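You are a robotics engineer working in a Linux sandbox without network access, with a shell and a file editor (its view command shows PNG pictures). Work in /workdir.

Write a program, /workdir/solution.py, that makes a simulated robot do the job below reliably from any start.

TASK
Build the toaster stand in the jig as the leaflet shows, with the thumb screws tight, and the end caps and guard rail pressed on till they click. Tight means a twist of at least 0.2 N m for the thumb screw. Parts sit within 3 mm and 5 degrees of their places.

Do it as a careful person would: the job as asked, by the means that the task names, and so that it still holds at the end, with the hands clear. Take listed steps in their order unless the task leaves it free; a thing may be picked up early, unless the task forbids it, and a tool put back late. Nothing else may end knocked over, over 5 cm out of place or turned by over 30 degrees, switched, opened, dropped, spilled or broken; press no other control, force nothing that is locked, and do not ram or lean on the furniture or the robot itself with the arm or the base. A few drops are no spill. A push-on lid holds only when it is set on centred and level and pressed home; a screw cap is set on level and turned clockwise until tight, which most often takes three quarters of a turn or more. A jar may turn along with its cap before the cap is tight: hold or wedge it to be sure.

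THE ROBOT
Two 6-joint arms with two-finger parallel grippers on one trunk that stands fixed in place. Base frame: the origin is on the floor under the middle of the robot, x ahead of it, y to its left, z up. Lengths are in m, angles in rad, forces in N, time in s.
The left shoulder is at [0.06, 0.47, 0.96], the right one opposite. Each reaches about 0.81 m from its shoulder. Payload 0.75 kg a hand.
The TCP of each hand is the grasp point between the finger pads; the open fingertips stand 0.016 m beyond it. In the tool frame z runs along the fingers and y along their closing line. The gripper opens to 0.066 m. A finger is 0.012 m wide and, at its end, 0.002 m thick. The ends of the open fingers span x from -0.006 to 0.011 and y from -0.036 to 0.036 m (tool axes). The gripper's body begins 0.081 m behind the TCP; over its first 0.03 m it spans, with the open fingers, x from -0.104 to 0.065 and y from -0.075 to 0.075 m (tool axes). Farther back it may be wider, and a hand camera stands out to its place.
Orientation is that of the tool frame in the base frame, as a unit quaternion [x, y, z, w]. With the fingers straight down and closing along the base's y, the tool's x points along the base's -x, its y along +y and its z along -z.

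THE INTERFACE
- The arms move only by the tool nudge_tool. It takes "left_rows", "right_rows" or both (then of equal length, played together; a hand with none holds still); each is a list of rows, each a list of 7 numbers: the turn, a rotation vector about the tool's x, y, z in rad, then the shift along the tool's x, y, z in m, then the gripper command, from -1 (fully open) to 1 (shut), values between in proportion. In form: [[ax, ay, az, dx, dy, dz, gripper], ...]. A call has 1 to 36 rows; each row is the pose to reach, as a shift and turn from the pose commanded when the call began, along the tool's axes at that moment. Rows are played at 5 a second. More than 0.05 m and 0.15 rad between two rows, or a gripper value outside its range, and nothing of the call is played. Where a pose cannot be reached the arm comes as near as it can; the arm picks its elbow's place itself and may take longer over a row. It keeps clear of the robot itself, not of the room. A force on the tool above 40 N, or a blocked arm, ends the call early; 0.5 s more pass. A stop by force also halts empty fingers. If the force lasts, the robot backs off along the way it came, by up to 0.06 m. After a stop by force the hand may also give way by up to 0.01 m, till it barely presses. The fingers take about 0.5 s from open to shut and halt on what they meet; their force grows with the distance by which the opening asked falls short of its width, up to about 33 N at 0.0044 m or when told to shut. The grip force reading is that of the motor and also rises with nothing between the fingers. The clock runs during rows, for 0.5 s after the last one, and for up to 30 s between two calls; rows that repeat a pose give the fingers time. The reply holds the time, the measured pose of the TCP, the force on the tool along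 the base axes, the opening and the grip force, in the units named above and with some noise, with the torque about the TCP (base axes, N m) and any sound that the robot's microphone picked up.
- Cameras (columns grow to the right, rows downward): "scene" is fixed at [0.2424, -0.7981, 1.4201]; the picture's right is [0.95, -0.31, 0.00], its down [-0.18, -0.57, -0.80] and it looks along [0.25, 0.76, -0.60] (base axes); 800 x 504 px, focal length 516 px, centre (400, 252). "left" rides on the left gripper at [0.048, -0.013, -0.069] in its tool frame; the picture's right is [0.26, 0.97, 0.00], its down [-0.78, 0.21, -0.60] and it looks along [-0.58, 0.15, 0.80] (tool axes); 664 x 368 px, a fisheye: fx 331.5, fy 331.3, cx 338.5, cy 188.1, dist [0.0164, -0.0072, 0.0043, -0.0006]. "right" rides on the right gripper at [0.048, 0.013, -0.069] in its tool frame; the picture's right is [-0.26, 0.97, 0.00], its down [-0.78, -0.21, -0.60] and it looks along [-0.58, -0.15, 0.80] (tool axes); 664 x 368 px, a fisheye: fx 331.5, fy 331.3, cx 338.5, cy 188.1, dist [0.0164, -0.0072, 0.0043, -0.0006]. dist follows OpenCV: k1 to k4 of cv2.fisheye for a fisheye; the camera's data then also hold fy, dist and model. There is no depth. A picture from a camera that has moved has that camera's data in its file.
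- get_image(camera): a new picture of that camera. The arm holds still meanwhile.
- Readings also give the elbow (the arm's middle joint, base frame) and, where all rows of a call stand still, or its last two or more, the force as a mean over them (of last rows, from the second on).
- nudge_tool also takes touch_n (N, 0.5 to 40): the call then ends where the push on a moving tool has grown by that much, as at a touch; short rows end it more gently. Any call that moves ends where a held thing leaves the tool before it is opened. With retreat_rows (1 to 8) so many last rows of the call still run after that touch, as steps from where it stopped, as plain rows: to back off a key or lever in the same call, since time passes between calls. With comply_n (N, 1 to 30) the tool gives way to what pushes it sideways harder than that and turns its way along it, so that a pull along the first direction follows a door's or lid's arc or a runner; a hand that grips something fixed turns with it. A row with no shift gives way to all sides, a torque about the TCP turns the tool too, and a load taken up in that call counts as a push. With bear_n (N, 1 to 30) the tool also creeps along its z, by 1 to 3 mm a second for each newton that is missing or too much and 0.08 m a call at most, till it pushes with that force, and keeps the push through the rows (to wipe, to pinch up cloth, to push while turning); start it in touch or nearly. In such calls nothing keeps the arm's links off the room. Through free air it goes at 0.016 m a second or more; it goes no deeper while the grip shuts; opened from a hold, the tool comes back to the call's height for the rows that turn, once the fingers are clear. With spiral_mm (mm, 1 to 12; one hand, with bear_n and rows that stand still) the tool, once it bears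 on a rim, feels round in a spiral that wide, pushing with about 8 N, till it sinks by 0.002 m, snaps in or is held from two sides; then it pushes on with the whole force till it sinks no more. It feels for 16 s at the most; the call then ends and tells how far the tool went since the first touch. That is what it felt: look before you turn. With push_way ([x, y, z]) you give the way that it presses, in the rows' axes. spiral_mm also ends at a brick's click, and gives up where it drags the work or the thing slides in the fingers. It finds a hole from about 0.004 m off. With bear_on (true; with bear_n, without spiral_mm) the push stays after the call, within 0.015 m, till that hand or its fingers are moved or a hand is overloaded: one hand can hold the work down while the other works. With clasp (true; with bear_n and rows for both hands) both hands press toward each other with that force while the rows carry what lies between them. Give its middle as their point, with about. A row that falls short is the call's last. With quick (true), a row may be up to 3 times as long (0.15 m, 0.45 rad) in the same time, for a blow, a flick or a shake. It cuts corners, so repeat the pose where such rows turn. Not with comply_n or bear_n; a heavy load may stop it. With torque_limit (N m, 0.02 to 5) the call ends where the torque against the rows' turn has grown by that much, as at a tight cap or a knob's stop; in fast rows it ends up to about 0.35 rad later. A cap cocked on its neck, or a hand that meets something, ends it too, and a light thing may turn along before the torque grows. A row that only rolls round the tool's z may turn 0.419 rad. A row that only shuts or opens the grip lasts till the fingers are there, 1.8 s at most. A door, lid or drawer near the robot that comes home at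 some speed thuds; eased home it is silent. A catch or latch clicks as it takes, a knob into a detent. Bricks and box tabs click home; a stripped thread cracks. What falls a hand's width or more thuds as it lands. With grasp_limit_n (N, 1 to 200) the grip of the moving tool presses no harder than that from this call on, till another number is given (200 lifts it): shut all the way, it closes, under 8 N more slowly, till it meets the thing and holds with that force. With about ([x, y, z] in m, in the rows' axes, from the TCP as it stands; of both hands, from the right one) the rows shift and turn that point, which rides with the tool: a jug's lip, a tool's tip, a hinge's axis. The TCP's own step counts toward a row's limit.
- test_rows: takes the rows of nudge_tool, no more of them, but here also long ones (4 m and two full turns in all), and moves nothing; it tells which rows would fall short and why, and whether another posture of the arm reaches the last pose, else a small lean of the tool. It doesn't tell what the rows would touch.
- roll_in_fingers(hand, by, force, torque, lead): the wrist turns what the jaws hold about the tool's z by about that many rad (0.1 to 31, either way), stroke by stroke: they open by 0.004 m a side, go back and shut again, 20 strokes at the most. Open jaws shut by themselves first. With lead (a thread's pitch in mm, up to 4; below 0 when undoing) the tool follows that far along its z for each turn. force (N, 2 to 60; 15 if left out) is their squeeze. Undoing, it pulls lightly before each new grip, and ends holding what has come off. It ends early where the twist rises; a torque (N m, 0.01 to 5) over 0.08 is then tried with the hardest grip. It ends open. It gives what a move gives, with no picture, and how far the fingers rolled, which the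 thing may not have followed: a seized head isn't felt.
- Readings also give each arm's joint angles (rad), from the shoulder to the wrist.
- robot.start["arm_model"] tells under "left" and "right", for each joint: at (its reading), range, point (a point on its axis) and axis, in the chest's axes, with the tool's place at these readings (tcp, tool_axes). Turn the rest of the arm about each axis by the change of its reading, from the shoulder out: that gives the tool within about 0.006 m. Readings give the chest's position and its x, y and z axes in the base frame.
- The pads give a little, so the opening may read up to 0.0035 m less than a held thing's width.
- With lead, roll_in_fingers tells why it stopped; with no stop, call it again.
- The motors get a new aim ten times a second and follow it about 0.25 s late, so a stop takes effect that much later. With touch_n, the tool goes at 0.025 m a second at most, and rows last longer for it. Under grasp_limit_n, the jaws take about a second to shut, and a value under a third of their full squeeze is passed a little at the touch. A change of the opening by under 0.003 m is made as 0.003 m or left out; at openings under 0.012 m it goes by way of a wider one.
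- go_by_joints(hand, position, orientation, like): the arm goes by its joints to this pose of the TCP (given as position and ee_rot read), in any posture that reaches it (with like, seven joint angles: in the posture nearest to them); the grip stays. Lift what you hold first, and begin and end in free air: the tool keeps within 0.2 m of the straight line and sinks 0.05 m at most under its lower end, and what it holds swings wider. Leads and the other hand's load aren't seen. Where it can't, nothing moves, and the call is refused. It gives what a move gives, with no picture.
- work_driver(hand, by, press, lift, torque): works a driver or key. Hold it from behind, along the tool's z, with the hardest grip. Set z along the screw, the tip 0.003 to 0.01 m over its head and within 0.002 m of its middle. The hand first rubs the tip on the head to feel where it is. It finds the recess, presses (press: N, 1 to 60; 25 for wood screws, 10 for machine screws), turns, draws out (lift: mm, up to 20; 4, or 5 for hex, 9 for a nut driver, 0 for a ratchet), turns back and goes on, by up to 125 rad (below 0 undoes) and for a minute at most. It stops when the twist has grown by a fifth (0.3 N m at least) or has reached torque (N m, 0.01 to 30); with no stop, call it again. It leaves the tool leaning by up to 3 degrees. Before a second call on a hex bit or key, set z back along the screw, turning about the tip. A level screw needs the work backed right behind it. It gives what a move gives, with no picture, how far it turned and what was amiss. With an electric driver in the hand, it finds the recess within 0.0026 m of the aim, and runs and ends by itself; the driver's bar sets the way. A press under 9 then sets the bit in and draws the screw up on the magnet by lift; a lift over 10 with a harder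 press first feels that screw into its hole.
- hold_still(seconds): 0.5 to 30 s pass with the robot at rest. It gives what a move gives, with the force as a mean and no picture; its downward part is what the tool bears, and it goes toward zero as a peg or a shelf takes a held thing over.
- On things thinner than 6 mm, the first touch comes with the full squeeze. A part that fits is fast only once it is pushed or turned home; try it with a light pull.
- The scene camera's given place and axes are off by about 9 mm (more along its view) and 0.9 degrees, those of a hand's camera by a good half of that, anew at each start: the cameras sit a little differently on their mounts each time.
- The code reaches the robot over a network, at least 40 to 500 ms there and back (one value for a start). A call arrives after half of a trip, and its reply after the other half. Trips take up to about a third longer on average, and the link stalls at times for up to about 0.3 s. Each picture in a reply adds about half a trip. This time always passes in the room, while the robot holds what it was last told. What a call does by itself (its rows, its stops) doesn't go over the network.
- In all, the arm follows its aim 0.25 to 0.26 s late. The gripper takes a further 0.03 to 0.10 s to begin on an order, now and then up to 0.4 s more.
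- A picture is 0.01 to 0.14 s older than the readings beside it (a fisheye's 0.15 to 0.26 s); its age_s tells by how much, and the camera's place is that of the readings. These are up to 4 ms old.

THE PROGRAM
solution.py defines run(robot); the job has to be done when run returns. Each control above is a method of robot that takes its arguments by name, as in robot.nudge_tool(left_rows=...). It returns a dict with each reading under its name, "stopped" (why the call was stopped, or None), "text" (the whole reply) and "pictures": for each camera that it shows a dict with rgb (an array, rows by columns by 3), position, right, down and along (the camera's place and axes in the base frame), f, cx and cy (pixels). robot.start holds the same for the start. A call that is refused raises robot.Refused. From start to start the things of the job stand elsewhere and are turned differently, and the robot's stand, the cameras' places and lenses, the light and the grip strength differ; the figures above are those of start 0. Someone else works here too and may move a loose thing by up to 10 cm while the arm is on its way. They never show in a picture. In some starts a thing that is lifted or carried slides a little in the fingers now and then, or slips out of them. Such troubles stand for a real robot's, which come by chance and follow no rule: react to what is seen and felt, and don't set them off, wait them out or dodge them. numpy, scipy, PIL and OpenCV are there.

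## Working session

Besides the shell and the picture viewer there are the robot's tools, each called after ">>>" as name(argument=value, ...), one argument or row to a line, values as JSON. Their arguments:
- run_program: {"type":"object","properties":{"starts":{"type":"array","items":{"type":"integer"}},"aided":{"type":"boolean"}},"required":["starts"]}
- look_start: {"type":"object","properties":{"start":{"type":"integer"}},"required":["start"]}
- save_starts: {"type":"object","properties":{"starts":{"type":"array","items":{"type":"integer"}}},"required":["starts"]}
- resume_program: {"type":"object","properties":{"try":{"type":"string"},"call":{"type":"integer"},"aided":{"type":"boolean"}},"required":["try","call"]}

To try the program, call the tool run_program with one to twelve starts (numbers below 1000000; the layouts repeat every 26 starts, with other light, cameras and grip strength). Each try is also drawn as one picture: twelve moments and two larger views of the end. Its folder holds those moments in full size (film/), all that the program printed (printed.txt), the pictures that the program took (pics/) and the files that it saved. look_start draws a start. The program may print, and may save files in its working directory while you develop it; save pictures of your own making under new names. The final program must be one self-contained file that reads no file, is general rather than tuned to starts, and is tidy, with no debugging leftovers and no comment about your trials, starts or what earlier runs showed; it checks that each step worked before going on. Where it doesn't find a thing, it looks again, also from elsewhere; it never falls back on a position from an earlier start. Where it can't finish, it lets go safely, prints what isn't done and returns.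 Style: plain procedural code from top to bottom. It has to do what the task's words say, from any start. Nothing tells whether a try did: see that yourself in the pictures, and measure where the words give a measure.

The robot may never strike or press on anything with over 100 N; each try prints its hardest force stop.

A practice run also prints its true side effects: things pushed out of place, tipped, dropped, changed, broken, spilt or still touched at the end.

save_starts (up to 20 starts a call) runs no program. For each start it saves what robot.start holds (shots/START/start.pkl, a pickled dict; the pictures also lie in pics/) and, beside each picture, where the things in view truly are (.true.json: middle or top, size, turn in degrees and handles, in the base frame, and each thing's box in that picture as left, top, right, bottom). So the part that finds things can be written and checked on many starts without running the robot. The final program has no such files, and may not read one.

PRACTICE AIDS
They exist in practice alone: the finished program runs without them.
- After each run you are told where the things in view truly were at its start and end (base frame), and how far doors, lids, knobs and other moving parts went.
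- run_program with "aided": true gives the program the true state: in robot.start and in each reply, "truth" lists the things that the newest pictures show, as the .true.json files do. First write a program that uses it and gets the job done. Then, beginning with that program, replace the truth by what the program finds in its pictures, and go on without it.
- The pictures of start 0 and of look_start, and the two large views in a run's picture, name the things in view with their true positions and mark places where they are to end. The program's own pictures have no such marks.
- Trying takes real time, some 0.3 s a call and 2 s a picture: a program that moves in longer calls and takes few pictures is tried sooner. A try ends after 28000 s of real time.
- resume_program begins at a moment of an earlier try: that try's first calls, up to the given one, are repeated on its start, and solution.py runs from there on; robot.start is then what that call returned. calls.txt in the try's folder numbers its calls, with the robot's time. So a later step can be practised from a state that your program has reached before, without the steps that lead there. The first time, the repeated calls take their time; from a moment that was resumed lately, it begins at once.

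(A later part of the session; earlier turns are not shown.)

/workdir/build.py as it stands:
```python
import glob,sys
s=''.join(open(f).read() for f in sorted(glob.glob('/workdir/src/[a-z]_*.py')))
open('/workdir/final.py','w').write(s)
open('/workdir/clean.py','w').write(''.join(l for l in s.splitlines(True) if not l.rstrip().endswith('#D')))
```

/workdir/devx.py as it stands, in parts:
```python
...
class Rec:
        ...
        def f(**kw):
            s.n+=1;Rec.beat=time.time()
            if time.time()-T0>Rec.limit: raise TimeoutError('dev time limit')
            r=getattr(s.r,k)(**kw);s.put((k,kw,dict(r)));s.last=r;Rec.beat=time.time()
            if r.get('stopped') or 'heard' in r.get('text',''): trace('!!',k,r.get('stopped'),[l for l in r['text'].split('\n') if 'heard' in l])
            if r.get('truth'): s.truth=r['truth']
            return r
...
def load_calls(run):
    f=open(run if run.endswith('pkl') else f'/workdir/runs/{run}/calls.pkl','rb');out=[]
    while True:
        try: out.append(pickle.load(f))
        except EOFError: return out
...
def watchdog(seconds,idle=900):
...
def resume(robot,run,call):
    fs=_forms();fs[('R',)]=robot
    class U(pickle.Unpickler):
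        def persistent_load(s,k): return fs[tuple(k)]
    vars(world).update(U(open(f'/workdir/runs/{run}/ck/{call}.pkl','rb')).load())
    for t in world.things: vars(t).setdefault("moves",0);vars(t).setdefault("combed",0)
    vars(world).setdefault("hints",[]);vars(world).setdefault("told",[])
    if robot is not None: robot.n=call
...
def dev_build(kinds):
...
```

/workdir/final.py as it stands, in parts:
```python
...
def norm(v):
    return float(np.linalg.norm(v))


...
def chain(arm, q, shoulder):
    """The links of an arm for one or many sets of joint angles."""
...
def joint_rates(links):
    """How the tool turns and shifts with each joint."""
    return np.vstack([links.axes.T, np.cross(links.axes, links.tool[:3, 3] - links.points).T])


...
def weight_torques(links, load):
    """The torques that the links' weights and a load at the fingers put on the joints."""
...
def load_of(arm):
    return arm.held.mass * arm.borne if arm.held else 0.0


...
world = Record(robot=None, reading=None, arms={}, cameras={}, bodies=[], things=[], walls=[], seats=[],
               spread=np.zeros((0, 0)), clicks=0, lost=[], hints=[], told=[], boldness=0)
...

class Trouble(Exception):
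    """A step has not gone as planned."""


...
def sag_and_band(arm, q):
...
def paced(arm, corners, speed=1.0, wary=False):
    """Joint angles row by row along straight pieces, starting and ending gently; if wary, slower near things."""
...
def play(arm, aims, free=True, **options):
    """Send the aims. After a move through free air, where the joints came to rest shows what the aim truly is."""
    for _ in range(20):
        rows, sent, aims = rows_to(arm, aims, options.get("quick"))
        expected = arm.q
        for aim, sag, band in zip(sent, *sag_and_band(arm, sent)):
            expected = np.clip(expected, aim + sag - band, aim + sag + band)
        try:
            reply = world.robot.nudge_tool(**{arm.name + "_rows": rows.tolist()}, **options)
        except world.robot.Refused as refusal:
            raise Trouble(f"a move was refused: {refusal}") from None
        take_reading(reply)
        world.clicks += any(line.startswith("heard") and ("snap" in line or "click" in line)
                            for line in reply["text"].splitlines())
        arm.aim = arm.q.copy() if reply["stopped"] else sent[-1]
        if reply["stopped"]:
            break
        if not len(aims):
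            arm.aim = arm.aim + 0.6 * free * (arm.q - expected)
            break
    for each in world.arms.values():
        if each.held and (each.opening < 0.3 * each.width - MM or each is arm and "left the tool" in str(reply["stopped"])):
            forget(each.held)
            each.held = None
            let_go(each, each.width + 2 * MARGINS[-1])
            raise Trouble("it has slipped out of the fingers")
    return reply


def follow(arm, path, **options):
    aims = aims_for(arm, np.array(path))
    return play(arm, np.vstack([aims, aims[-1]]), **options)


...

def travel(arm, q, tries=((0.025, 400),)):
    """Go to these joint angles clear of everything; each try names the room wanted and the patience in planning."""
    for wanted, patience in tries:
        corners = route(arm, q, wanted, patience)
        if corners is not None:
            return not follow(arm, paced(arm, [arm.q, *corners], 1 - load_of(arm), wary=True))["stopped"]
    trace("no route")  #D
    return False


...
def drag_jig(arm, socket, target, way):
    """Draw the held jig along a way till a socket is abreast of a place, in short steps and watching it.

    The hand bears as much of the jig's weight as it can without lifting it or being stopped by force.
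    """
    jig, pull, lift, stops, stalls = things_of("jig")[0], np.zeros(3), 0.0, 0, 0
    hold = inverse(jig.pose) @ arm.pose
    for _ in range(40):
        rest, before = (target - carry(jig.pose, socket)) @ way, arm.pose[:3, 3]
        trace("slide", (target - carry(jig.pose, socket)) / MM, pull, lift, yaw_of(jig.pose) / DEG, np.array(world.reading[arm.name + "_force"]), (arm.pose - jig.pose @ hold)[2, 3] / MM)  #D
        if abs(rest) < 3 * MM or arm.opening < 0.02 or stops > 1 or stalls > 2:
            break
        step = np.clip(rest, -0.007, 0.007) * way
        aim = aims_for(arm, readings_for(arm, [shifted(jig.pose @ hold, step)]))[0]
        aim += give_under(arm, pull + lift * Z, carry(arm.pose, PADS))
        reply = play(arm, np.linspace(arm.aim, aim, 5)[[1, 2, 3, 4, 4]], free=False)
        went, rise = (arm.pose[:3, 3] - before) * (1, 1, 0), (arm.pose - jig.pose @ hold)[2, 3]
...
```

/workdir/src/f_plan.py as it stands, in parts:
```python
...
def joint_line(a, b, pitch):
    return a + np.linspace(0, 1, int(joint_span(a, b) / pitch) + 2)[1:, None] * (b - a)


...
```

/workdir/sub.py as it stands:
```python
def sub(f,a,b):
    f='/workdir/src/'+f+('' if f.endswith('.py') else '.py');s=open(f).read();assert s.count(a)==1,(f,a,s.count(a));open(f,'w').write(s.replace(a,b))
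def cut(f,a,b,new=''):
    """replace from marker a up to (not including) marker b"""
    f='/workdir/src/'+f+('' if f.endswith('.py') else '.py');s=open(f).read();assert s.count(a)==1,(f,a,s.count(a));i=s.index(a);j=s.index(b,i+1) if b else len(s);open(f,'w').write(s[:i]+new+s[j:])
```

View /workdir/v/c.png

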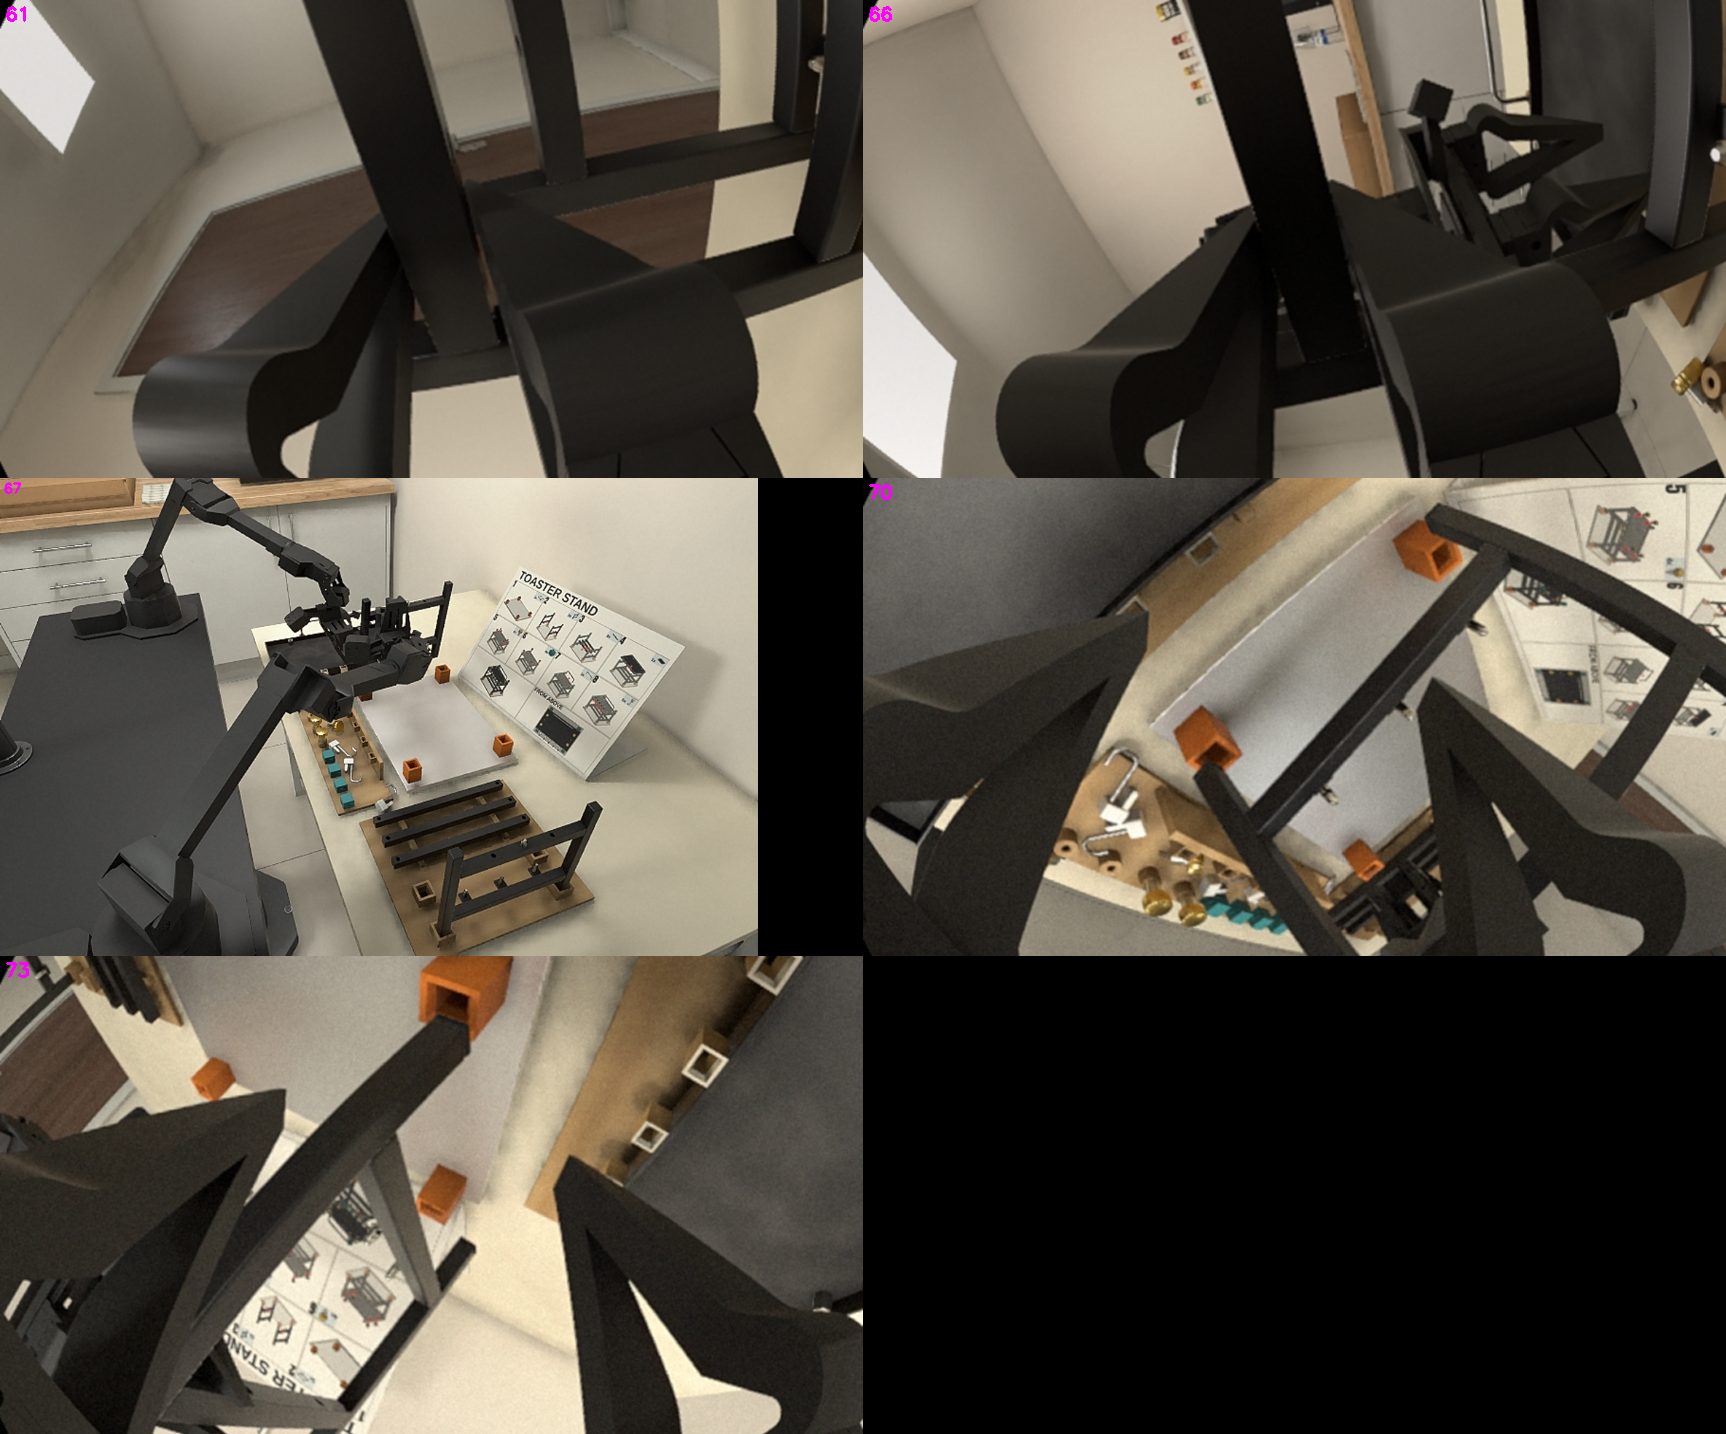

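```bash
cd /workdir && cat > solution.py <<'EOF'
exec(open('/workdir/final.py').read());exec(open('/workdir/devx.py').read())
def run(robot):
    watchdog(300);resume(Rec(robot),'045_start184',73)
    arm=world.arms['right']
    def mv(name,dq,n):
        q0=arm.q.copy()
        r=follow(arm,q0+np.outer(np.linspace(0,1,n+1)[1:],dq))
        print(name,'STOP '+str(r['stopped'])[:25] if r['stopped'] else 'ok',np.round(arm.q-q0,3),r['right_force'],r['right_wrist_torque'])
    mv('q2 up, q3 out',[0,-.03,-.004,0,0,0],4)
    mv('q2 up, q3 out fast',[0,-.12,-.004,0,0,0],2)
    mv('q3 in, q2 down',[0,.004,.05,0,0,0],4)
    mv('q3 in fast, q2 down',[0,.004,.1,0,0,0],2)
    mv('back',[0,.1,-.14,0,0,0],6)
    mv('both slow',[0,-.02,.02,0,0,0],12)
    mv('back',[0,.02,-.02,0,0,0],4)
    mv('both mid',[0,-.06,.06,0,0,0],8)
    mv('back',[0,.02,-.02,0,0,0],4)
    mv('both fast',[0,-.1,.1,0,0,0],3)
    mv('q2 up, q3 out',[0,-.03,-.004,0,0,0],4)
    mv('both mid',[0,-.06,.06,0,0,0],8)
    mv('both mid',[0,-.06,.06,0,0,0],8)
    mv('both fast',[0,-.1,.1,0,0,0],3)
EOF
grep -n "def resume" -A22 devx.py | cut -c1-170
```

```text
124:def resume(robot,run,call):
125-    fs=_forms();fs[('R',)]=robot
126-    class U(pickle.Unpickler):
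127-        def persistent_load(s,k): return fs[tuple(k)]
128-    vars(world).update(U(open(f'/workdir/runs/{run}/ck/{call}.pkl','rb')).load())
129-    for t in world.things: vars(t).setdefault("moves",0);vars(t).setdefault("combed",0)
130-    vars(world).setdefault("hints",[]);vars(world).setdefault("told",[])
131-    if robot is not None: robot.n=call
132-def DEBUG(kind,e,good): trace('find',kind,'*' if good else '-',middle_of(FORMS[kind],e.pose)*1000,'tilt',np.arccos(e.pose[2,2])/DEG,'fit',e.fit,'hue',e.hue,'n',e.coun
133-
134-def rd(arm,label=''):
135-    r=world.reading;n=arm.name
136-    trace(label,'p',arm.pose[:3,3]*1000,'F',np.array(r.get(n+'_mean force',r[n+'_force'])),'T*10',np.array(r[n+'_wrist_torque'])*10,'op',arm.opening*1000,'ff',r[n+'_f
137-def dev_build(kinds):
138-    for kind in kinds:
139-        if not any(seat.kind == kind for seat in world.seats): world.seats += seats_for(kind)
140-        skip=[];seats=[s for s in world.seats if s.kind==kind]
141-        for _ in range(COUNTS[kind]+1):
142-            for s in seats:
143-                if s.thing and s.name not in skip:
144-                    trace('DONE',s.name,fasten(s));skip.append(s.name)
145-            free=[s for s in seats if not s.thing and s.name not in skip]
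146-            if not free: break
```

>>> resume_program(
  try="045_start184",
  call=73,
)

```text
start 184: the program ran to its end; ended at 257 s after 14 calls; force stops 8, the hardest at 40 N; side effects: ts frame0 is still touched; picture: runs/046_start184/film.png
truly, at the start (base frame, m): assembly jig middle [0.603, -0.09, 0.764], turned -90.0 degrees; side frame middle [0.518, -0.46, 0.851], turned 90.0 degrees; side frame middle [0.518, -0.525, 0.851], turned 90.0 degrees; cross brace middle [0.518, -0.318, 0.764], turned 0.0 degrees; cross brace middle [0.518, -0.362, 0.764], turned 0.0 degrees; cross brace middle [0.518, -0.406, 0.764], turned 0.0 degrees; steel shelf middle [0.523, 0.222, 0.77], turned 0.0 degrees; utensil hook middle [0.386, 0.034, 0.754], turned -34.0 degrees; utensil hook middle [0.43, 0.065, 0.754], turned -173.0 degrees; utensil hook middle [0.397, -0.109, 0.754], turned 111.0 degrees; utensil hook middle [0.435, -0.262, 0.754], turned 125.0 degrees; utensil hook middle [0.396, -0.176, 0.754], turned 69.0 degrees; guard rail middle [0.523, 0.365, 0.781], turned 0.0 degrees; thumb screw middle [0.342, 0.068, 0.758], turned -127.0 degrees; end cap middle [0.361, -0.122, 0.758], turned -90.0 degrees; thumb screw middle [0.399, -0.032, 0.758], turned 95.0 degrees
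truly, at the end (base frame, m): assembly jig middle [0.603, -0.09, 0.764], turned -90.0 degrees; side frame middle [0.591, 0.053, 0.863], turned -84.0 degrees; side frame middle [0.518, -0.525, 0.851], turned 90.0 degrees; cross brace middle [0.518, -0.318, 0.764], turned 0.0 degrees; cross brace middle [0.518, -0.362, 0.764], turned 0.0 degrees; cross brace middle [0.518, -0.406, 0.764], turned 0.0 degrees; steel shelf middle [0.482, 0.247, 0.77], turned -1.0 degrees; utensil hook middle [0.386, 0.034, 0.754], turned -34.0 degrees; utensil hook middle [0.43, 0.065, 0.754], turned -173.0 degrees; utensil hook middle [0.397, -0.109, 0.754], turned 111.0 degrees; utensil hook middle [0.435, -0.262, 0.754], turned 125.0 degrees; utensil hook middle [0.396, -0.176, 0.754], turned 69.0 degrees; guard rail middle [0.523, 0.365, 0.781], turned 0.0 degrees; thumb screw middle [0.342, 0.068, 0.758], turned -127.0 degrees; end cap middle [0.361, -0.122, 0.758], turned -90.0 degrees; thumb screw middle [0.399, -0.032, 0.758], turned 95.0 degrees
q2 up, q3 out ok [ 0.    -0.027 -0.013 -0.001 -0.002  0.008] [12.5, 8.0, -11.1] [-0.2, 0.1, 0.05]
q2 up, q3 out fast STOP stopped in row 3 (right h [ 0.    -0.002 -0.012 -0.002 -0.     0.021] [-0.2, -2.2, -0.6] [0.13, 0.25, 0.08]
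q3 in, q2 down ok [-0.     0.     0.028  0.009  0.001 -0.   ] [8.8, 5.9, -3.8] [0.1, 0.33, -0.02]
q3 in fast, q2 down ok [0.001 0.002 0.093 0.    0.    0.002] [7.5, 5.5, -2.8] [-0.22, 0.1, -0.05]
back ok [-0.     0.087 -0.15   0.     0.     0.022] [-17.4, -10.9, 3.1] [-0.08, 0.36, -0.08]
both slow STOP stopped in row 11 (right  [-0.    -0.015  0.026 -0.002  0.     0.004] [-9.0, -6.0, 0.3] [0.08, 0.22, 0.11]
back ok [ 0.     0.002 -0.03   0.01  -0.001 -0.   ] [-18.9, -14.1, 2.2] [-0.29, 0.11, -0.1]
both mid STOP stopped in row 4 (right h [-0.    -0.     0.01  -0.002  0.     0.014] [-11.2, -7.4, -0.6] [0.11, 0.24, 0.05]
back ok [ 0.    -0.    -0.039  0.005 -0.     0.005] [-20.8, -14.8, 1.6] [-0.19, 0.16, -0.2]
both fast STOP stopped in row 3 (right h [-0.    -0.003  0.05   0.006  0.001  0.003] [-16.5, -11.8, 0.8] [0.08, 0.25, 0.03]
q2 up, q3 out STOP stopped in row 4 (right h [ 0.     0.    -0.009  0.015  0.     0.007] [6.1, 4.5, -2.5] [0.1, 0.25, -0.01]
both mid STOP stopped in row 3 (right h [-0.    -0.     0.022  0.002  0.005  0.012] [-10.3, -7.2, 0.9] [0.14, 0.25, 0.1]
both mid STOP stopped in row 3 (right h [ 0.001 -0.001  0.017  0.015 -0.     0.005] [-8.9, -7.1, 0.0] [0.09, 0.2, 0.07]
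both fast STOP stopped in row 3 (right h [-0.001 -0.002  0.031  0.003  0.006  0.007] [-15.8, -10.9, 0.6] [0.17, 0.21, 0.04]
```

```bash
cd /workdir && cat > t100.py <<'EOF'
import sys
exec(open('/workdir/final.py').read());exec(open('/workdir/devx.py').read())
for run in sys.argv[1:]:
    C=load_calls(run);rows=[]
    for h,sg in(('right',-1),('left',1)):
        arm=Record(name=h,sign=None,shoulder=None)
        ck=sorted(int(f[:-4]) for f in os.listdir(f'runs/{run}/ck'))[0];resume(None,run,ck);arm=world.arms[h];prev=None;R=[]
        for i in sorted(C) if isinstance(C,dict) else range(len(C)):
            k,kw,r=C[i]
            if h+'_joint angles' not in r: continue
            q=np.delete(r[h+'_joint angles'],2).astype(float);L=chain(arm,q,arm.shoulder)
            if k=='nudge_tool' and h+'_rows' in kw and prev is not None:
                tau=joint_rates(L).T@np.r_[r[h+'_wrist_torque'],r[h+'_force']]
                R.append((*tau,*(q-prev),*q,weight_torques(L,0)[1],bool(r['stopped']),norm(r[h+'_force']),len(kw[h+'_rows'])))
            prev=q
        R=np.array(R);ok=(R[:,19]==0)&(R[:,21]<12)
        out=[]
        for j in(1,2):
            for s in(-1,1):
                m=ok&(s*R[:,6+j]>0.015)&(R[:,13]>0.6)
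                out.append(f'q{j+1}{"+-"[s<0]} {np.median(R[m,j]):.2f}({m.sum()})')
        print(run,h,*out,'maxF %.0f'%R[R[:,19]==0,20].max(),'stops',[(np.round(x[13],2),np.round(x[14],2)) for x in R[R[:,19]==1][:2].tolist()])
EOF
python t100.py 045_start184 045_start191 045_start187 045_start203 045_start205 045_start182 045_start206 045_start194 2>&1 | grep -v -i warn | sed 's/np.float64//g' | cut -c1-170; grep -B2 -A2 '!!' runs/045_start{205,182,206,194}/log.txt | cut -c10-150
```

```text
  return _methods._mean(a, axis=axis, dtype=dtype,
  ret = ret.dtype.type(ret / rcount)
045_start184 right q2- 3.32(4) q2+ -0.91(3) q3- 1.72(3) q3+ -1.22(4) maxF 30 stops [((1.04), (0.88)), ((1.04), (0.9))]
045_start184 left q2- 3.33(1) q2+ 0.29(3) q3- 4.09(1) q3+ nan(0) maxF 22 stops []
045_start191 right q2- 2.53(101) q2+ -1.37(90) q3- 0.95(90) q3+ -1.75(98) maxF 27 stops [((1.06), (0.86)), ((1.06), (0.86))]
045_start191 left q2- nan(0) q2+ -3.22(3) q3- 4.75(1) q3+ -2.37(1) maxF 18 stops []
045_start187 right q2- 0.66(51) q2+ -0.40(50) q3- 3.14(67) q3+ -4.65(88) maxF 29 stops []
045_start187 left q2- 1.57(25) q2+ -0.17(78) q3- 3.71(75) q3+ -3.12(23) maxF 29 stops []
045_start203 right q2- 1.37(45) q2+ 1.36(56) q3- 4.40(47) q3+ -3.37(46) maxF 33 stops []
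045_start203 left q2- 1.39(22) q2+ -0.09(78) q3- 3.61(72) q3+ -3.60(24) maxF 32 stops []
045_start205 right q2- 0.39(42) q2+ 1.96(67) q3- 5.05(55) q3+ -4.39(59) maxF 32 stops [((0.82), (0.89))]
045_start205 left q2- 1.63(29) q2+ -0.06(80) q3- 3.43(73) q3+ -2.77(33) maxF 28 stops []
045_start182 right q2- 0.46(58) q2+ -0.36(57) q3- 2.86(50) q3+ -2.01(74) maxF 28 stops [((0.85), (0.78))]
045_start182 left q2- 0.72(73) q2+ -0.24(89) q3- 2.84(74) q3+ -0.18(75) maxF 31 stops []
045_start206 right q2- -0.23(141) q2+ 0.44(116) q3- 3.20(114) q3+ -0.69(161) maxF 35 stops [((1.0), (0.63))]
045_start206 left q2- 2.85(10) q2+ -1.36(29) q3- 2.04(21) q3+ -1.54(10) maxF 30 stops []
045_start194 right q2- 0.02(150) q2+ 1.04(165) q3- 3.74(158) q3+ -0.64(157) maxF 35 stops [((0.42), (1.88))]
045_start194 left q2- 3.47(11) q2+ -1.59(32) q3- 1.26(28) q3+ -0.54(13) maxF 25 stops []
start205/log.txt-696 1810/149 bring 0.21 0.19
start205/log.txt-697 1812/149 sink 6.00 is 9.57 1.27 24.1
start205/log.txt:698 1817/149 !! nudge_tool stopped in row 7 (right hand): the force on the tool passed its limit at 40 N (the readings are f
start205/log.txt-698 1817/149 wiggled 8.80
start205/log.txt-699 1820/149 sink 3.00 is 8.89 1.21 24.1

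start205/log.txt-859 2253/159 press 8 sunk 0.6 p [647.4 -180.5 963.4] F [-12.5 -7.9 12.9] T*10 [-1.0 -4.6 0.6] op 20.6 ff 33.3 lag [2.0 17.1 
start205/log.txt-860 2255/159 press 14 sunk 0.7 p [646.8 -181.1 963.3] F [12.6 6.5 15.4] T*10 [-2.9 -3.1 -0.8] op 20.6 ff 33.1 lag [2.9 10.4 
start205/log.txt:861 2259/159 !! nudge_tool None (heard: snap)
start205/log.txt-861 2259/159 press 20 sunk 1.9 p [647.0 -180.6 962.1] F [-12.9 -8.3 21.4] T*10 [-1.5 -7.6 0.7] op 20.6 ff 32.8 lag [2.5 55.9
start205/log.txt-865 2267/159 CK cap

start205/log.txt-886 2306/163 where 0.84 118.0 stray 0.86 106.0 [-0.9 -0.8 -1.0 -0.0 -0.7 0.9]
start205/log.txt-887 2310/163 press 8 sunk 0.3 p [648.0 100.6 968.1] F [11.9 -10.3 16.3] T*10 [1.4 0.8 1.5] op 20.6 ff 33.4 lag [-1.7 17.7 6.
start205/log.txt:888 2313/163 !! nudge_tool None (heard: snap)
start205/log.txt-888 2313/163 press 14 sunk 1.4 p [648.5 100.9 967.0] F [5.7 -4.4 23.6] T*10 [1.1 2.6 2.2] op 20.6 ff 32.9 lag [3.3 37.0 25.3
start205/log.txt-892 2321/163 CK cap

start205/log.txt-910 2350/166 sink 4.00 is 4.58 0.73 20.6
start205/log.txt-911 2353/166 sink -2.00 is 0.60 0.59 20.6
start205/log.txt:914 2359/166 !! nudge_tool None (heard: snap)
start205/log.txt-914 2359/166 press 8 sunk 1.4 p [449.9 -177.8 966.1] F [-0.3 0.5 13.9] T*10 [-2.8 1.7 0.1] op 20.6 ff 32.7 lag [-2.9 12.9 9.
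start205/log.txt-918 2366/166 CK cap

start205/log.txt-935 2399/170 sink -2.00 is 0.93 0.35 20.6
start205/log.txt-938 2404/170 press 8 sunk 0.4 p [449.6 98.8 969.7] F [-0.5 0.7 15.1] T*10 [1.2 1.0 0.4] op 20.6 ff 33.3 lag [2.7 16.4 10.8 2
start205/log.txt:939 2408/170 !! nudge_tool None (heard: snap)
start205/log.txt-939 2408/170 press 14 sunk 1.4 p [449.8 99.1 968.8] F [-5.9 7.5 16.7] T*10 [-1.0 -0.6 0.1] op 20.6 ff 33.1 lag [3.9 29.5 13.
start205/log.txt-943 2415/170 CK rail

start205/log.txt-983 2532/181 sink -2.00 is 3.24 1.12 4.60
start205/log.txt-989 2565/182 where 0.73 271.0 stray 0.74 270.0 [-0.1 -2.2 0.2 2.3 -0.1 -0.2]
start205/log.txt:990 2570/182 !! nudge_tool None (heard: snap)
start205/log.txt-990 2570/182 press 8 sunk 1.5 p [625.2 -10.0 989.2] F [-4.7 5.4 12.1] T*10 [-1.0 -2.0 -3.2] op 4.60 ff 33.1 lag [-1.8 19.2 2
start205/log.txt-994 2577/182 CK hook

start182/log.txt-914 2465/155 press 8 sunk 1.2 p [697.3 -177.4 967.6] F [-1.9 -2.8 7.8] T*10 [1.5 -3.0 2.4] op 20.7 ff 31.6 lag [-1.0 11.4 8.
start182/log.txt-915 2468/155 press 14 sunk 1.5 p [697.5 -177.3 967.3] F [14.9 7.9 20.9] T*10 [-0.8 1.8 -1.1] op 20.7 ff 31.6 lag [3.2 40.3 2
start182/log.txt:916 2472/155 !! nudge_tool stopped in row 4 (right hand): the force on the tool passed its limit at 40 N (the readings are f
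start182/log.txt-916 2472/155 press 20 sunk 0.8 p [696.6 -177.8 968.0] F [-5.7 -4.0 -2.1] T*10 [0.2 2.5 -0.9] op 20.7 ff 31.9 lag [0.0 0.0 0.
start182/log.txt-922 2479/155 seen back right end cap 0.95 101.0 True

start182/log.txt-925 2484/156 bring 0.50 -4.44
start182/log.txt-926 2485/156 bring 0.75 -1.95
start182/log.txt:928 2490/156 !! nudge_tool None (heard: snap)
start182/log.txt-928 2490/156 press 15 sunk 2.3 p [697.1 -185.9 978.7] F [7.1 1.0 24.8] T*10 [0.8 -1.6 2.0] op 0.00 ff 23.0 lag [-1.6 44.8 35
start182/log.txt-930 2495/156 CK cap

start182/log.txt-951 2541/160 press 8 sunk 0.2 p [700.2 103.8 970.4] F [5.1 -1.2 16.0] T*10 [0.5 3.3 -2.1] op 29.4 ff 32.3 lag [-2.2 20.6 20.
start182/log.txt-952 2545/160 press 14 sunk 0.2 p [699.3 104.7 970.4] F [11.5 -6.1 13.4] T*10 [-4.1 -2.3 1.6] op 29.4 ff 32.3 lag [-3.1 17.6 
start182/log.txt:953 2548/160 !! nudge_tool None (heard: snap)
start182/log.txt-953 2548/160 press 20 sunk 10.1 p [698.9 105.4 960.5] F [-6.6 2.6 25.9] T*10 [-3.4 -1.7 1.9] op 29.4 ff 32.1 lag [-1.3 59.6 
start182/log.txt-957 2559/160 CK cap

start182/log.txt-973 2589/162 sink 4.00 is 3.96 1.35 20.7
start182/log.txt-974 2592/162 sink -2.00 is 0.37 1.18 20.7
start182/log.txt:977 2598/162 !! nudge_tool None (heard: snap)
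start182/log.txt-977 2598/162 press 8 sunk 1.3 p [492.7 -178.6 965.5] F [3.6 3.9 17.2] T*10 [-2.4 1.6 0.1] op 20.7 ff 32.2 lag [-0.8 16.2 8.0
start182/log.txt-981 2606/162 CK cap

start182/log.txt-1001 2655/165 wiggled 2.10
start182/log.txt-1004 2661/165 press 8 sunk 0.2 p [497.2 109.8 968.9] F [11.3 -5.4 11.7] T*10 [-2.3 4.0 -1.9] op 20.7 ff 32.4 lag [-4.9 0.0 5
start182/log.txt:1005 2664/165 !! nudge_tool None (heard: snap)
start182/log.txt-1005 2664/165 press 14 sunk 1.4 p [497.0 109.8 967.6] F [-11.9 5.1 17.9] T*10 [-7.2 -1.7 3.6] op 20.7 ff 32.0 lag [-4.6 34.7
start182/log.txt-1009 2673/165 CK rail

start182/log.txt-1040 2743/170 sink 0.00 is 1.67 0.91 4.80
start182/log.txt-1041 2745/170 sink -2.00 is 1.35 0.29 4.80
start182/log.txt:1047 2771/170 !! nudge_tool None (heard: snap)
start182/log.txt-1047 2771/171 press 8 sunk 1.6 p [672.1 28.5 991.2] F [10.3 -3.8 12.7] T*10 [-1.8 2.8 -3.5] op 4.80 ff 32.1 lag [2.7 21.8 12
start182/log.txt-1051 2781/171 CK hook

start206/log.txt-992 3469/143 sink -2.00 is 0.66 0.87 20.7
start206/log.txt-994 3474/144 where 0.71 98.0 stray 0.73 119.0 [-0.7 7.4 0.1 -2.4 0.6 0.3]
start206/log.txt:995 3479/144 !! nudge_tool None (heard: snap)
start206/log.txt-995 3479/144 press 8 sunk 1.1 p [644.2 -291.6 963.1] F [-2.1 -1.3 12.8] T*10 [0.2 -1.6 0.1] op 20.9 ff 30.2 lag [-1.6 19.2 1
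start206/log.txt-999 3491/144 CK cap

start206/log.txt-1041 3605/153 bring 0.95 1.63
start206/log.txt-1042 3607/153 sink 4.00 is 7.64 0.26 28.4
start206/log.txt:1043 3619/153 !! nudge_tool stopped in row 15 (right hand): the force on the tool passed its limit at 40 N (the readings are
start206/log.txt-1043 3619/153 wiggled 5.24
start206/log.txt-1044 3622/153 sink -2.00 is 7.31 1.09 27.9

start206/log.txt-1063 3672/154 where 0.76 98.0 stray 0.76 99.0 [-0.8 0.6 0.1 0.0 0.8 2.8]
start206/log.txt-1064 3678/154 press 8 sunk 2.2 p [669.4 -13.2 968.2] F [9.8 4.5 14.4] T*10 [0.3 0.4 0.2] op 27.9 ff 29.9 lag [0.3 24.5 8.6 -
start206/log.txt:1065 3683/154 !! nudge_tool None (heard: snap)
start206/log.txt-1065 3683/154 press 14 sunk 2.9 p [669.2 -13.5 967.5] F [-5.2 -1.9 19.5] T*10 [2.3 -3.1 -0.5] op 27.9 ff 30.0 lag [3.0 45.9 
start206/log.txt-1069 3699/154 CK cap

start206/log.txt-1085 3735/157 sink -2.00 is 6.37 0.66 20.9
start206/log.txt-1086 3749/157 wiggled 0.32
start206/log.txt:1089 3758/157 !! nudge_tool None (heard: snap)
start206/log.txt-1089 3758/157 press 8 sunk 1.2 p [448.6 -281.9 967.2] F [-6.3 -2.6 12.4] T*10 [2.1 -5.9 0.2] op 20.9 ff 30.7 lag [1.4 11.3 2
start206/log.txt-1093 3768/157 CK cap

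start206/log.txt-1112 3809/160 press 8 sunk 2.0 p [466.9 -5.4 965.3] F [2.6 2.4 15.0] T*10 [1.7 -0.7 -0.1] op 20.7 ff 30.1 lag [0.1 14.4 8.9 
start206/log.txt-1113 3813/160 press 14 sunk 1.9 p [466.5 -5.9 965.4] F [11.3 11.5 15.5] T*10 [3.0 1.7 0.3] op 20.7 ff 29.9 lag [-1.8 12.3 13
start206/log.txt:1114 3817/160 !! nudge_tool None (heard: snap)
start206/log.txt-1114 3817/160 press 20 sunk 2.8 p [466.5 -6.2 964.5] F [1.6 4.1 28.3] T*10 [2.3 -3.8 -1.7] op 20.7 ff 29.9 lag [-5.6 54.4 28
start206/log.txt-1118 3829/160 CK rail

start206/log.txt-1161 3934/167 sink -2.00 is 1.23 0.67 2.40
start206/log.txt-1166 3964/168 where 0.86 282.0 stray 0.85 283.0 [0.1 0.7 -0.3 -1.7 -0.2 -0.5]
start206/log.txt:1167 3971/168 !! nudge_tool None (heard: snap)
start206/log.txt-1167 3971/168 press 8 sunk 1.2 p [638.4 -178.4 985.0] F [12.3 5.5 15.0] T*10 [-1.8 1.7 2.5] op 2.20 ff 30.0 lag [-2.5 18.7 1
start206/log.txt-1171 3980/168 CK hook

start194/log.txt-979 3127/157 wiggled 4.35
start194/log.txt-981 3132/157 where 0.74 98.0 stray 0.78 113.0 [1.0 1.3 -0.2 0.3 -0.1 3.6]
start194/log.txt:982 3137/157 !! nudge_tool None (heard: snap)
start194/log.txt-982 3137/157 press 8 sunk 6.4 p [712.2 -378.0 962.8] F [-5.1 -1.2 9.5] T*10 [0.8 -3.5 -0.4] op 20.9 ff 32.6 lag [-3.3 12.3 1
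start194/log.txt-986 3146/157 CK cap

start194/log.txt-1035 3259/164 where 0.75 113.0 stray 0.76 114.0 [0.7 -0.5 -0.3 1.0 0.1 0.5]
start194/log.txt-1036 3266/164 press 8 sunk 0.3 p [729.1 -101.5 967.7] F [4.0 -0.3 15.8] T*10 [-2.0 1.9 1.8] op 29.2 ff 32.8 lag [2.4 22.7 18
start194/log.txt:1037 3270/164 !! nudge_tool None (heard: snap)
start194/log.txt-1037 3270/164 press 14 sunk 1.4 p [729.0 -101.6 966.5] F [24.5 8.3 22.0] T*10 [-0.9 2.8 2.5] op 29.2 ff 33.0 lag [2.6 44.4 2
start194/log.txt-1041 3281/164 CK cap
start194/log.txt-1041 3282/164 PLAN cap 17 direct 2.39 r t2 az40 m9 [ 3  0 21] -> r t0 az-36 m9 [ 3  0 21] front right end cap 0
start194/log.txt-1043 3289/165 before cap 17 (0.97 46) 
start194/log.txt:1044 3296/165 !! nudge_tool stopped in row 4 (right hand): the force on the tool passed its limit at 47 N (the readings are 
start194/log.txt-1045 3301/165 TROUBLE the fingers have met something
start194/log.txt-1045 3301/165 CK cap

start194/log.txt-1077 3394/170 press 8 sunk 0.4 p [516.4 -365.9 968.1] F [11.1 2.2 17.5] T*10 [0.2 2.4 -0.4] op 20.9 ff 32.5 lag [0.7 15.9 7.
start194/log.txt-1078 3398/170 press 14 sunk 0.6 p [516.2 -366.0 968.0] F [-2.1 -0.3 18.6] T*10 [-0.1 -2.4 0.4] op 20.9 ff 33.1 lag [-2.8 30.
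start194/log.txt:1079 3402/170 !! nudge_tool None (heard: snap)
start194/log.txt-1079 3402/170 press 20 sunk 1.6 p [516.2 -366.1 967.0] F [6.0 1.4 26.0] T*10 [-0.5 1.9 -0.5] op 20.9 ff 33.2 lag [-1.4 42.6 
start194/log.txt-1083 3413/171 CK cap

start194/log.txt-1100 3448/173 sink 4.00 is 5.51 0.45 20.9
start194/log.txt-1101 3451/173 sink -2.00 is -0.39 0.42 20.9
start194/log.txt:1104 3460/173 !! nudge_tool None (heard: snap)
start194/log.txt-1104 3460/173 press 8 sunk 1.3 p [517.4 -91.1 962.1] F [8.1 10.2 18.1] T*10 [-0.6 3.1 -2.0] op 20.9 ff 32.7 lag [-1.0 20.5 4
start194/log.txt-1108 3470/173 CK rail

start194/log.txt-1161 3608/179 wiggled 3.69
start194/log.txt-1162 3611/179 sink -2.00 is 3.61 2.03 4.70
start194/log.txt:1169 3651/180 !! nudge_tool None (heard: snap)
start194/log.txt-1169 3651/180 press 8 sunk 2.8 p [697.0 -271.6 990.3] F [-14.9 -3.1 13.7] T*10 [1.7 -1.6 -2.8] op 4.70 ff 33.1 lag [2.2 15.3
start194/log.txt-1173 3661/180 CK hook
```

```bash
cd /workdir && grep -n "def joint_line" -A4 src/f_plan.py; grep -n "Record(name=" -B1 -A3 src/*.py | cut -c1-170 | head -20; grep -n "travel(" src/*.py | cut -c1-160; cat > /tmp/e.py <<'EOF'
exec(open('sub.py').read())
sub('g_move','''def travel(arm, q, tries=((0.025, 400),)):''','''def in_steps(corners):
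    """Joint angles row by row with shoulder and elbow going in turn, which keeps the hand over the straight way.

    Where both draw a stretched arm back at once, their friction can be felt as more than the force limit.
    """
    scale, rows = np.array([0.6, 1, 0.5, 0.15, 0.15, 0.15]), []
    points = np.vstack([corners[0]] + [joint_line(a * scale, b * scale, 0.03) / scale for a, b in zip(corners, corners[1:])])
    for a, b in zip(points, points[1:]):
        half = (a + b) / 2
        half[1:3] = np.minimum(a, b)[1:3] - 0.005
        rows += [np.linspace(a, half, 6)[1:], np.linspace(half, b, 5)[1:]]
    return np.vstack(rows)


def travel(arm, q, tries=((0.025, 400),)):''')
sub('g_move','''            return not follow(arm, paced(arm, [arm.q, *corners], 1 - load_of(arm), wary=True))["stopped"]
''','''            corners, stepwise = [arm.q, *corners], arm.balked and arm.q[2] < STRETCHED
            path = in_steps(corners) if stepwise else paced(arm, corners, 1 - load_of(arm), wary=True)
            arm.balked = bool(follow(arm, path)["stopped"])
            if arm.balked:
                sag, band = sag_and_band(arm, arm.q)
                arm.aim = arm.q - sag + np.clip(sag, -band, band)
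            return not arm.balked
''')
sub('g_move','''

class Trouble''','''STRETCHED = 1.5


class Trouble''')
EOF
python /tmp/e.py; grep -n "borne=" src/*.py | cut -c1-200
```

```text
139:def joint_line(a, b, pitch):
140-    return a + np.linspace(0, 1, int(joint_span(a, b) / pitch) + 2)[1:, None] * (b - a)
141-
142-
143-def waypoints(arm, goal, count):
src/g_move.py:156:def travel(arm, q, tries=((0.025, 400),)):
src/h_look.py:49:    arrived = any(travel(arm, q[k]) for k in sorted(usable, key=lambda k: -merit[k])[:4])
src/h_look.py:109:    return joint_span(arm.q, rest) < 0.03 or travel(arm, rest, tries=((0.025, 400), (0.013, 1200), (0.006, 2400)))
src/l_hands.py:161:    if not travel(arm, q, (*wide, (0.025, 400), (0.019, 1200), (0.013, 1200))):
src/l_hands.py:164:        if not travel(arm, q, ((0.013, 1200), (0.008, 2400))):
```

```bash
cd /workdir && grep -n "def joint_span" -A3 src/f_plan.py; grep -n "def set_up" -A22 src/*.py | cut -c1-170; sed -n 25,55p src/h_look.py;  sed -n 100,110p src/h_look.py
```

```text
135:def joint_span(a, b):
136-    return np.linalg.norm((a - b) * (0.6, 0.5, 0.35, 0.15, 0.2, 0.13), axis=-1)
137-
138-
src/e_world.py:147:def set_up(robot):
src/e_world.py-148-    start = robot.start
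src/e_world.py-149-    world.robot, world.bodies, world.things, world.spread = robot, [], [], np.zeros((0, 0))
src/e_world.py-150-    for name, sign in zip(HANDS, SIDES):
src/e_world.py-151-        shoulder = np.round(np.add(start["chest position"], start["arm_model"][name]["point"][1]), 3)
src/e_world.py-152-        arm = Record(kind="hand", name=name, sign=sign, shoulder=shoulder, errors=np.zeros(len(ERROR_SIZE)), held=None,
src/e_world.py-153-                     grip=-1.0)
src/e_world.py-154-        arm.q = arm.aim = read_joints(arm, start)
src/e_world.py-155-        world.arms[name] = enrol(arm, np.diag(ERROR_SIZE ** 2))
src/e_world.py-156-    take_reading(start)
src/e_world.py-157-    for name in (*HANDS, "scene"):
src/e_world.py-158-        T, arm = make_view(name, start["pictures"][name]).pose, world.arms.get(name)
src/e_world.py-159-        camera = Record(kind="camera", parent=arm, pose=T if arm is None else inverse(arm.pose) @ T)
src/e_world.py-160-        world.cameras[name] = enrol(camera, size_of(0.45, 4.5) if arm else size_of(0.8, 10))
src/e_world.py-161-
src/e_world.py-162-
src/e_world.py-163-def other_arm(arm):
src/e_world.py-164-    return world.arms[HANDS[arm.name == "left"]]
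src/e_world.py-165-
src/e_world.py-166-
src/e_world.py-167-def finger_place(arm, side):
src/e_world.py-168-    return arm.pose @ pose((0, side * 0.4875 * arm.opening, 0))
src/e_world.py-169-
    local = (points - tools[:, None, :3, 3]) @ tools[:, :3, :3]
    fingers = gather([(FINGER_HULLS[side], pose((0, side * 0.4875 * WIDE_OPEN, 0))) for side in SIDES])
    clear = ~hidden(camera[:3, 3], local.reshape(-1, 3), fingers, 3 * MM).reshape(local.shape[:2])
    ahead = carry(inverse(camera), local)
    return (clear & (abs(ahead[..., :2]) < ahead[..., 2:] * (1, 0.5)).all(-1)).mean(1)


def go_to_see(arm, points, near, far, seen_from=(), lowest=35 * DEG):
    """Take the hand to where its camera sees these points well, from another side than before, and open it."""
    points = np.atleast_2d(points)
    target = points.mean(0)
    tools, eyes, ways = viewpoints(arm, target, near, far, lowest, 4000)
    q = readings_for(arm, tools)
    merit = -1.2 * joint_span(q, arm.q) - 0.5 * np.linalg.norm(eyes - target, axis=1) / far - 0.3 * ways[:, 2]
    for eye in seen_from:
        merit -= 1.2 * ramp(np.arccos(np.clip(ways @ unit(target - eye), -1, 1)), 50 * DEG, 0) * (norm(target - eye) < 1.3 * far)
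    usable = np.nonzero((leeway(q) > 0.12) & (q[:, 2] > 0.8))[0]
    if len(usable):
        merit[usable] += 3 * in_sight(arm, tools[usable], points)
        usable = usable[np.argsort(-merit[usable])][:150]
        usable = usable[arm_gap(arm, q[usable], WIDE_OPEN) >= 0.03][:40]
    pieces = gather([(form, T) for form, T in obstacles([arm.held], walls=False)] + hulls_of(other_arm(arm)))
    for k in usable:
        merit[k] -= 3 * hidden(eyes[k], points, pieces, -1.5 * MM).mean()
    arrived = any(travel(arm, q[k]) for k in sorted(usable, key=lambda k: -merit[k])[:4])
    if arrived and arm.grip > -1:
        set_grip(arm, -1.0)
    return arrived


def orange_spots(view):
            if np.sort(near.max(0))[1] > 0.3 and near.sum() + 2 * near.max(0).sum() > best:
                best = near.sum() + 2 * near.max(0).sum()
                middle = middle + np.average(spots[:, None] - corners - middle, (0, 1), near + 1e-9)
                found = pose(middle + TABLE * Z, turn(yaw * Z))
    return found


def park(arm):
    rest = readings_for(arm, pose((0.27, -0.5 * arm.sign, 1.1), np.diag([-1.0, 1, -1])))
    return joint_span(arm.q, rest) < 0.03 or travel(arm, rest, tries=((0.025, 400), (0.013, 1200), (0.006, 2400)))
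```

```bash
cd /workdir && cat > /tmp/e.py <<'EOF'
exec(open('sub.py').read())
s=open('src/g_move.py').read();a=s.index('    scale, rows = np.array([0.6, 1');b=s.index('def travel(')
s=s[:a]+'''    points, rows = np.vstack([corners[0]] + [joint_line(a, b, 0.018) for a, b in zip(corners, corners[1:])]), []
    for a, b in zip(points, points[1:]):
        half = (a + b) / 2
        half[1:3] = np.minimum(a, b)[1:3] - 0.005
        rows += [*np.linspace(a, half, 6)[1:], *np.linspace(half, b, 4)[1:]] if a[2] < STRETCHED else [b]
    return np.array(rows)


'''+s[b:]
open('src/g_move.py','w').write(s)
sub('g_move','    for _ in range(20):\n        rows, sent','    for _ in range(40):\n        rows, sent')
sub('e_world','                     grip=-1.0)','                     grip=-1.0, balked=False)')
EOF
python /tmp/e.py; python build.py; sed -i 's/^    vars(world).setdefault("hints",\[\]);/    for a in world.arms.values(): vars(a).setdefault("balked",False)\n&/' devx.py
cat > solution.py <<'EOF'
exec(open('/workdir/final.py').read());exec(open('/workdir/devx.py').read())
def run(robot):
    watchdog(600);resume(Rec(robot),'045_start184',73)
    arm=world.arms['right'];q0=arm.q.copy()
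    for k in range(2):
        for goal in (q0+(0,-.06,.06,0,0,0),q0+(0,-.5,.4,0,0,0),q0):
            for j in range(3):
                b=arm.balked;ok=travel(arm,goal,((0.005,800),));print(b,ok,np.round(arm.q,2))
                if ok: break
    dev_build(['frame'])
EOF
```

```text
(no output)
```

>>> resume_program(
  try="045_start184",
  call=73,
)

```text
start 184: the program ran to its end; ended at 418 s after 77 calls; force stops 10, the hardest at 40 N; side effects: none; picture: runs/047_start184/film.png
truly, at the start (base frame, m): assembly jig middle [0.603, -0.09, 0.764], turned -90.0 degrees; side frame middle [0.518, -0.46, 0.851], turned 90.0 degrees; side frame middle [0.518, -0.525, 0.851], turned 90.0 degrees; cross brace middle [0.518, -0.318, 0.764], turned 0.0 degrees; cross brace middle [0.518, -0.362, 0.764], turned 0.0 degrees; cross brace middle [0.518, -0.406, 0.764], turned 0.0 degrees; steel shelf middle [0.523, 0.222, 0.77], turned 0.0 degrees; utensil hook middle [0.386, 0.034, 0.754], turned -34.0 degrees; utensil hook middle [0.43, 0.065, 0.754], turned -173.0 degrees; utensil hook middle [0.397, -0.109, 0.754], turned 111.0 degrees; utensil hook middle [0.435, -0.262, 0.754], turned 125.0 degrees; utensil hook middle [0.396, -0.176, 0.754], turned 69.0 degrees; guard rail middle [0.523, 0.365, 0.781], turned 0.0 degrees; thumb screw middle [0.342, 0.068, 0.758], turned -127.0 degrees; end cap middle [0.361, -0.122, 0.758], turned -90.0 degrees; thumb screw middle [0.399, -0.032, 0.758], turned 95.0 degrees
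truly, at the end (base frame, m): assembly jig middle [0.603, -0.09, 0.764], turned -90.0 degrees; side frame middle [0.603, 0.04, 0.854], turned -90.0 degrees; side frame middle [0.603, -0.22, 0.854], turned 90.0 degrees; cross brace middle [0.518, -0.318, 0.764], turned 0.0 degrees; cross brace middle [0.518, -0.362, 0.764], turned 0.0 degrees; cross brace middle [0.518, -0.406, 0.764], turned 0.0 degrees; steel shelf middle [0.482, 0.247, 0.77], turned -1.0 degrees; utensil hook middle [0.386, 0.034, 0.754], turned -34.0 degrees; utensil hook middle [0.43, 0.065, 0.754], turned -173.0 degrees; utensil hook middle [0.397, -0.109, 0.754], turned 111.0 degrees; utensil hook middle [0.435, -0.262, 0.754], turned 125.0 degrees; utensil hook middle [0.396, -0.176, 0.754], turned 69.0 degrees; thumb screw middle [0.342, 0.068, 0.758], turned -127.0 degrees; end cap middle [0.361, -0.122, 0.758], turned -90.0 degrees; thumb screw middle [0.399, -0.032, 0.758], turned 95.0 degrees; end cap middle [0.361, -0.164, 0.758], turned -90.0 degrees
False False [0.6  1.04 0.89 1.78 1.03 2.76]
True True [0.6  0.98 0.91 1.79 1.04 2.72]
False False [0.6  0.98 0.93 1.78 1.04 2.75]
True True [0.61 0.54 1.26 1.79 1.03 2.72]
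False True [0.6  1.05 0.84 1.78 1.04 2.74]
False False [0.6  1.04 0.9  1.78 1.03 2.74]
True False [0.6  1.04 0.89 1.78 1.04 2.76]
True False [0.6  1.03 0.89 1.78 1.03 2.76]
True False [0.6  1.03 0.87 1.75 1.05 2.8 ]
True False [0.6  1.01 0.87 1.75 1.05 2.8 ]
True False [0.6  1.   0.87 1.75 1.05 2.81]
True True [0.6  1.04 0.87 1.79 1.03 2.73]
left side frame: there is no way there
```

```bash
cd /workdir && cat > solution.py <<'EOF'
exec(open('/workdir/final.py').read());exec(open('/workdir/devx.py').read())
def run(robot):
    watchdog(600);resume(Rec(robot),'045_start184',73)
    arm=world.arms['right'];q0=arm.q.copy()
    def st(d,n=2):
        r=play(arm,arm.aim+np.outer(np.linspace(0,1,n+1)[1:],d),free=False)
        tau=joint_rates(chain(arm,arm.q,arm.shoulder)).T@np.r_[r['right_wrist_torque'],r['right_force']]
        print('S' if r['stopped'] else '.',np.round((arm.aim-q0)[1:3]*1e3).astype(int),np.round((arm.q-q0)[1:3]*1e3).astype(int),np.round(r['right_force']).astype(int),np.round(tau[1:3],1))
    s,b=sag_and_band(arm,arm.q);print(np.round(s*1e3),np.round(b*1e3),load_of(arm))
    for k in range(12): st([0,-.005,0,0,0,0])
    for k in range(2): st([0,-.02,0,0,0,0],10)
    for k in range(2): st([0,-.03,0,0,0,0],5)
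    for k in range(8): st([0,0,.005,0,0,0])
EOF
```

```text
(no output)
```

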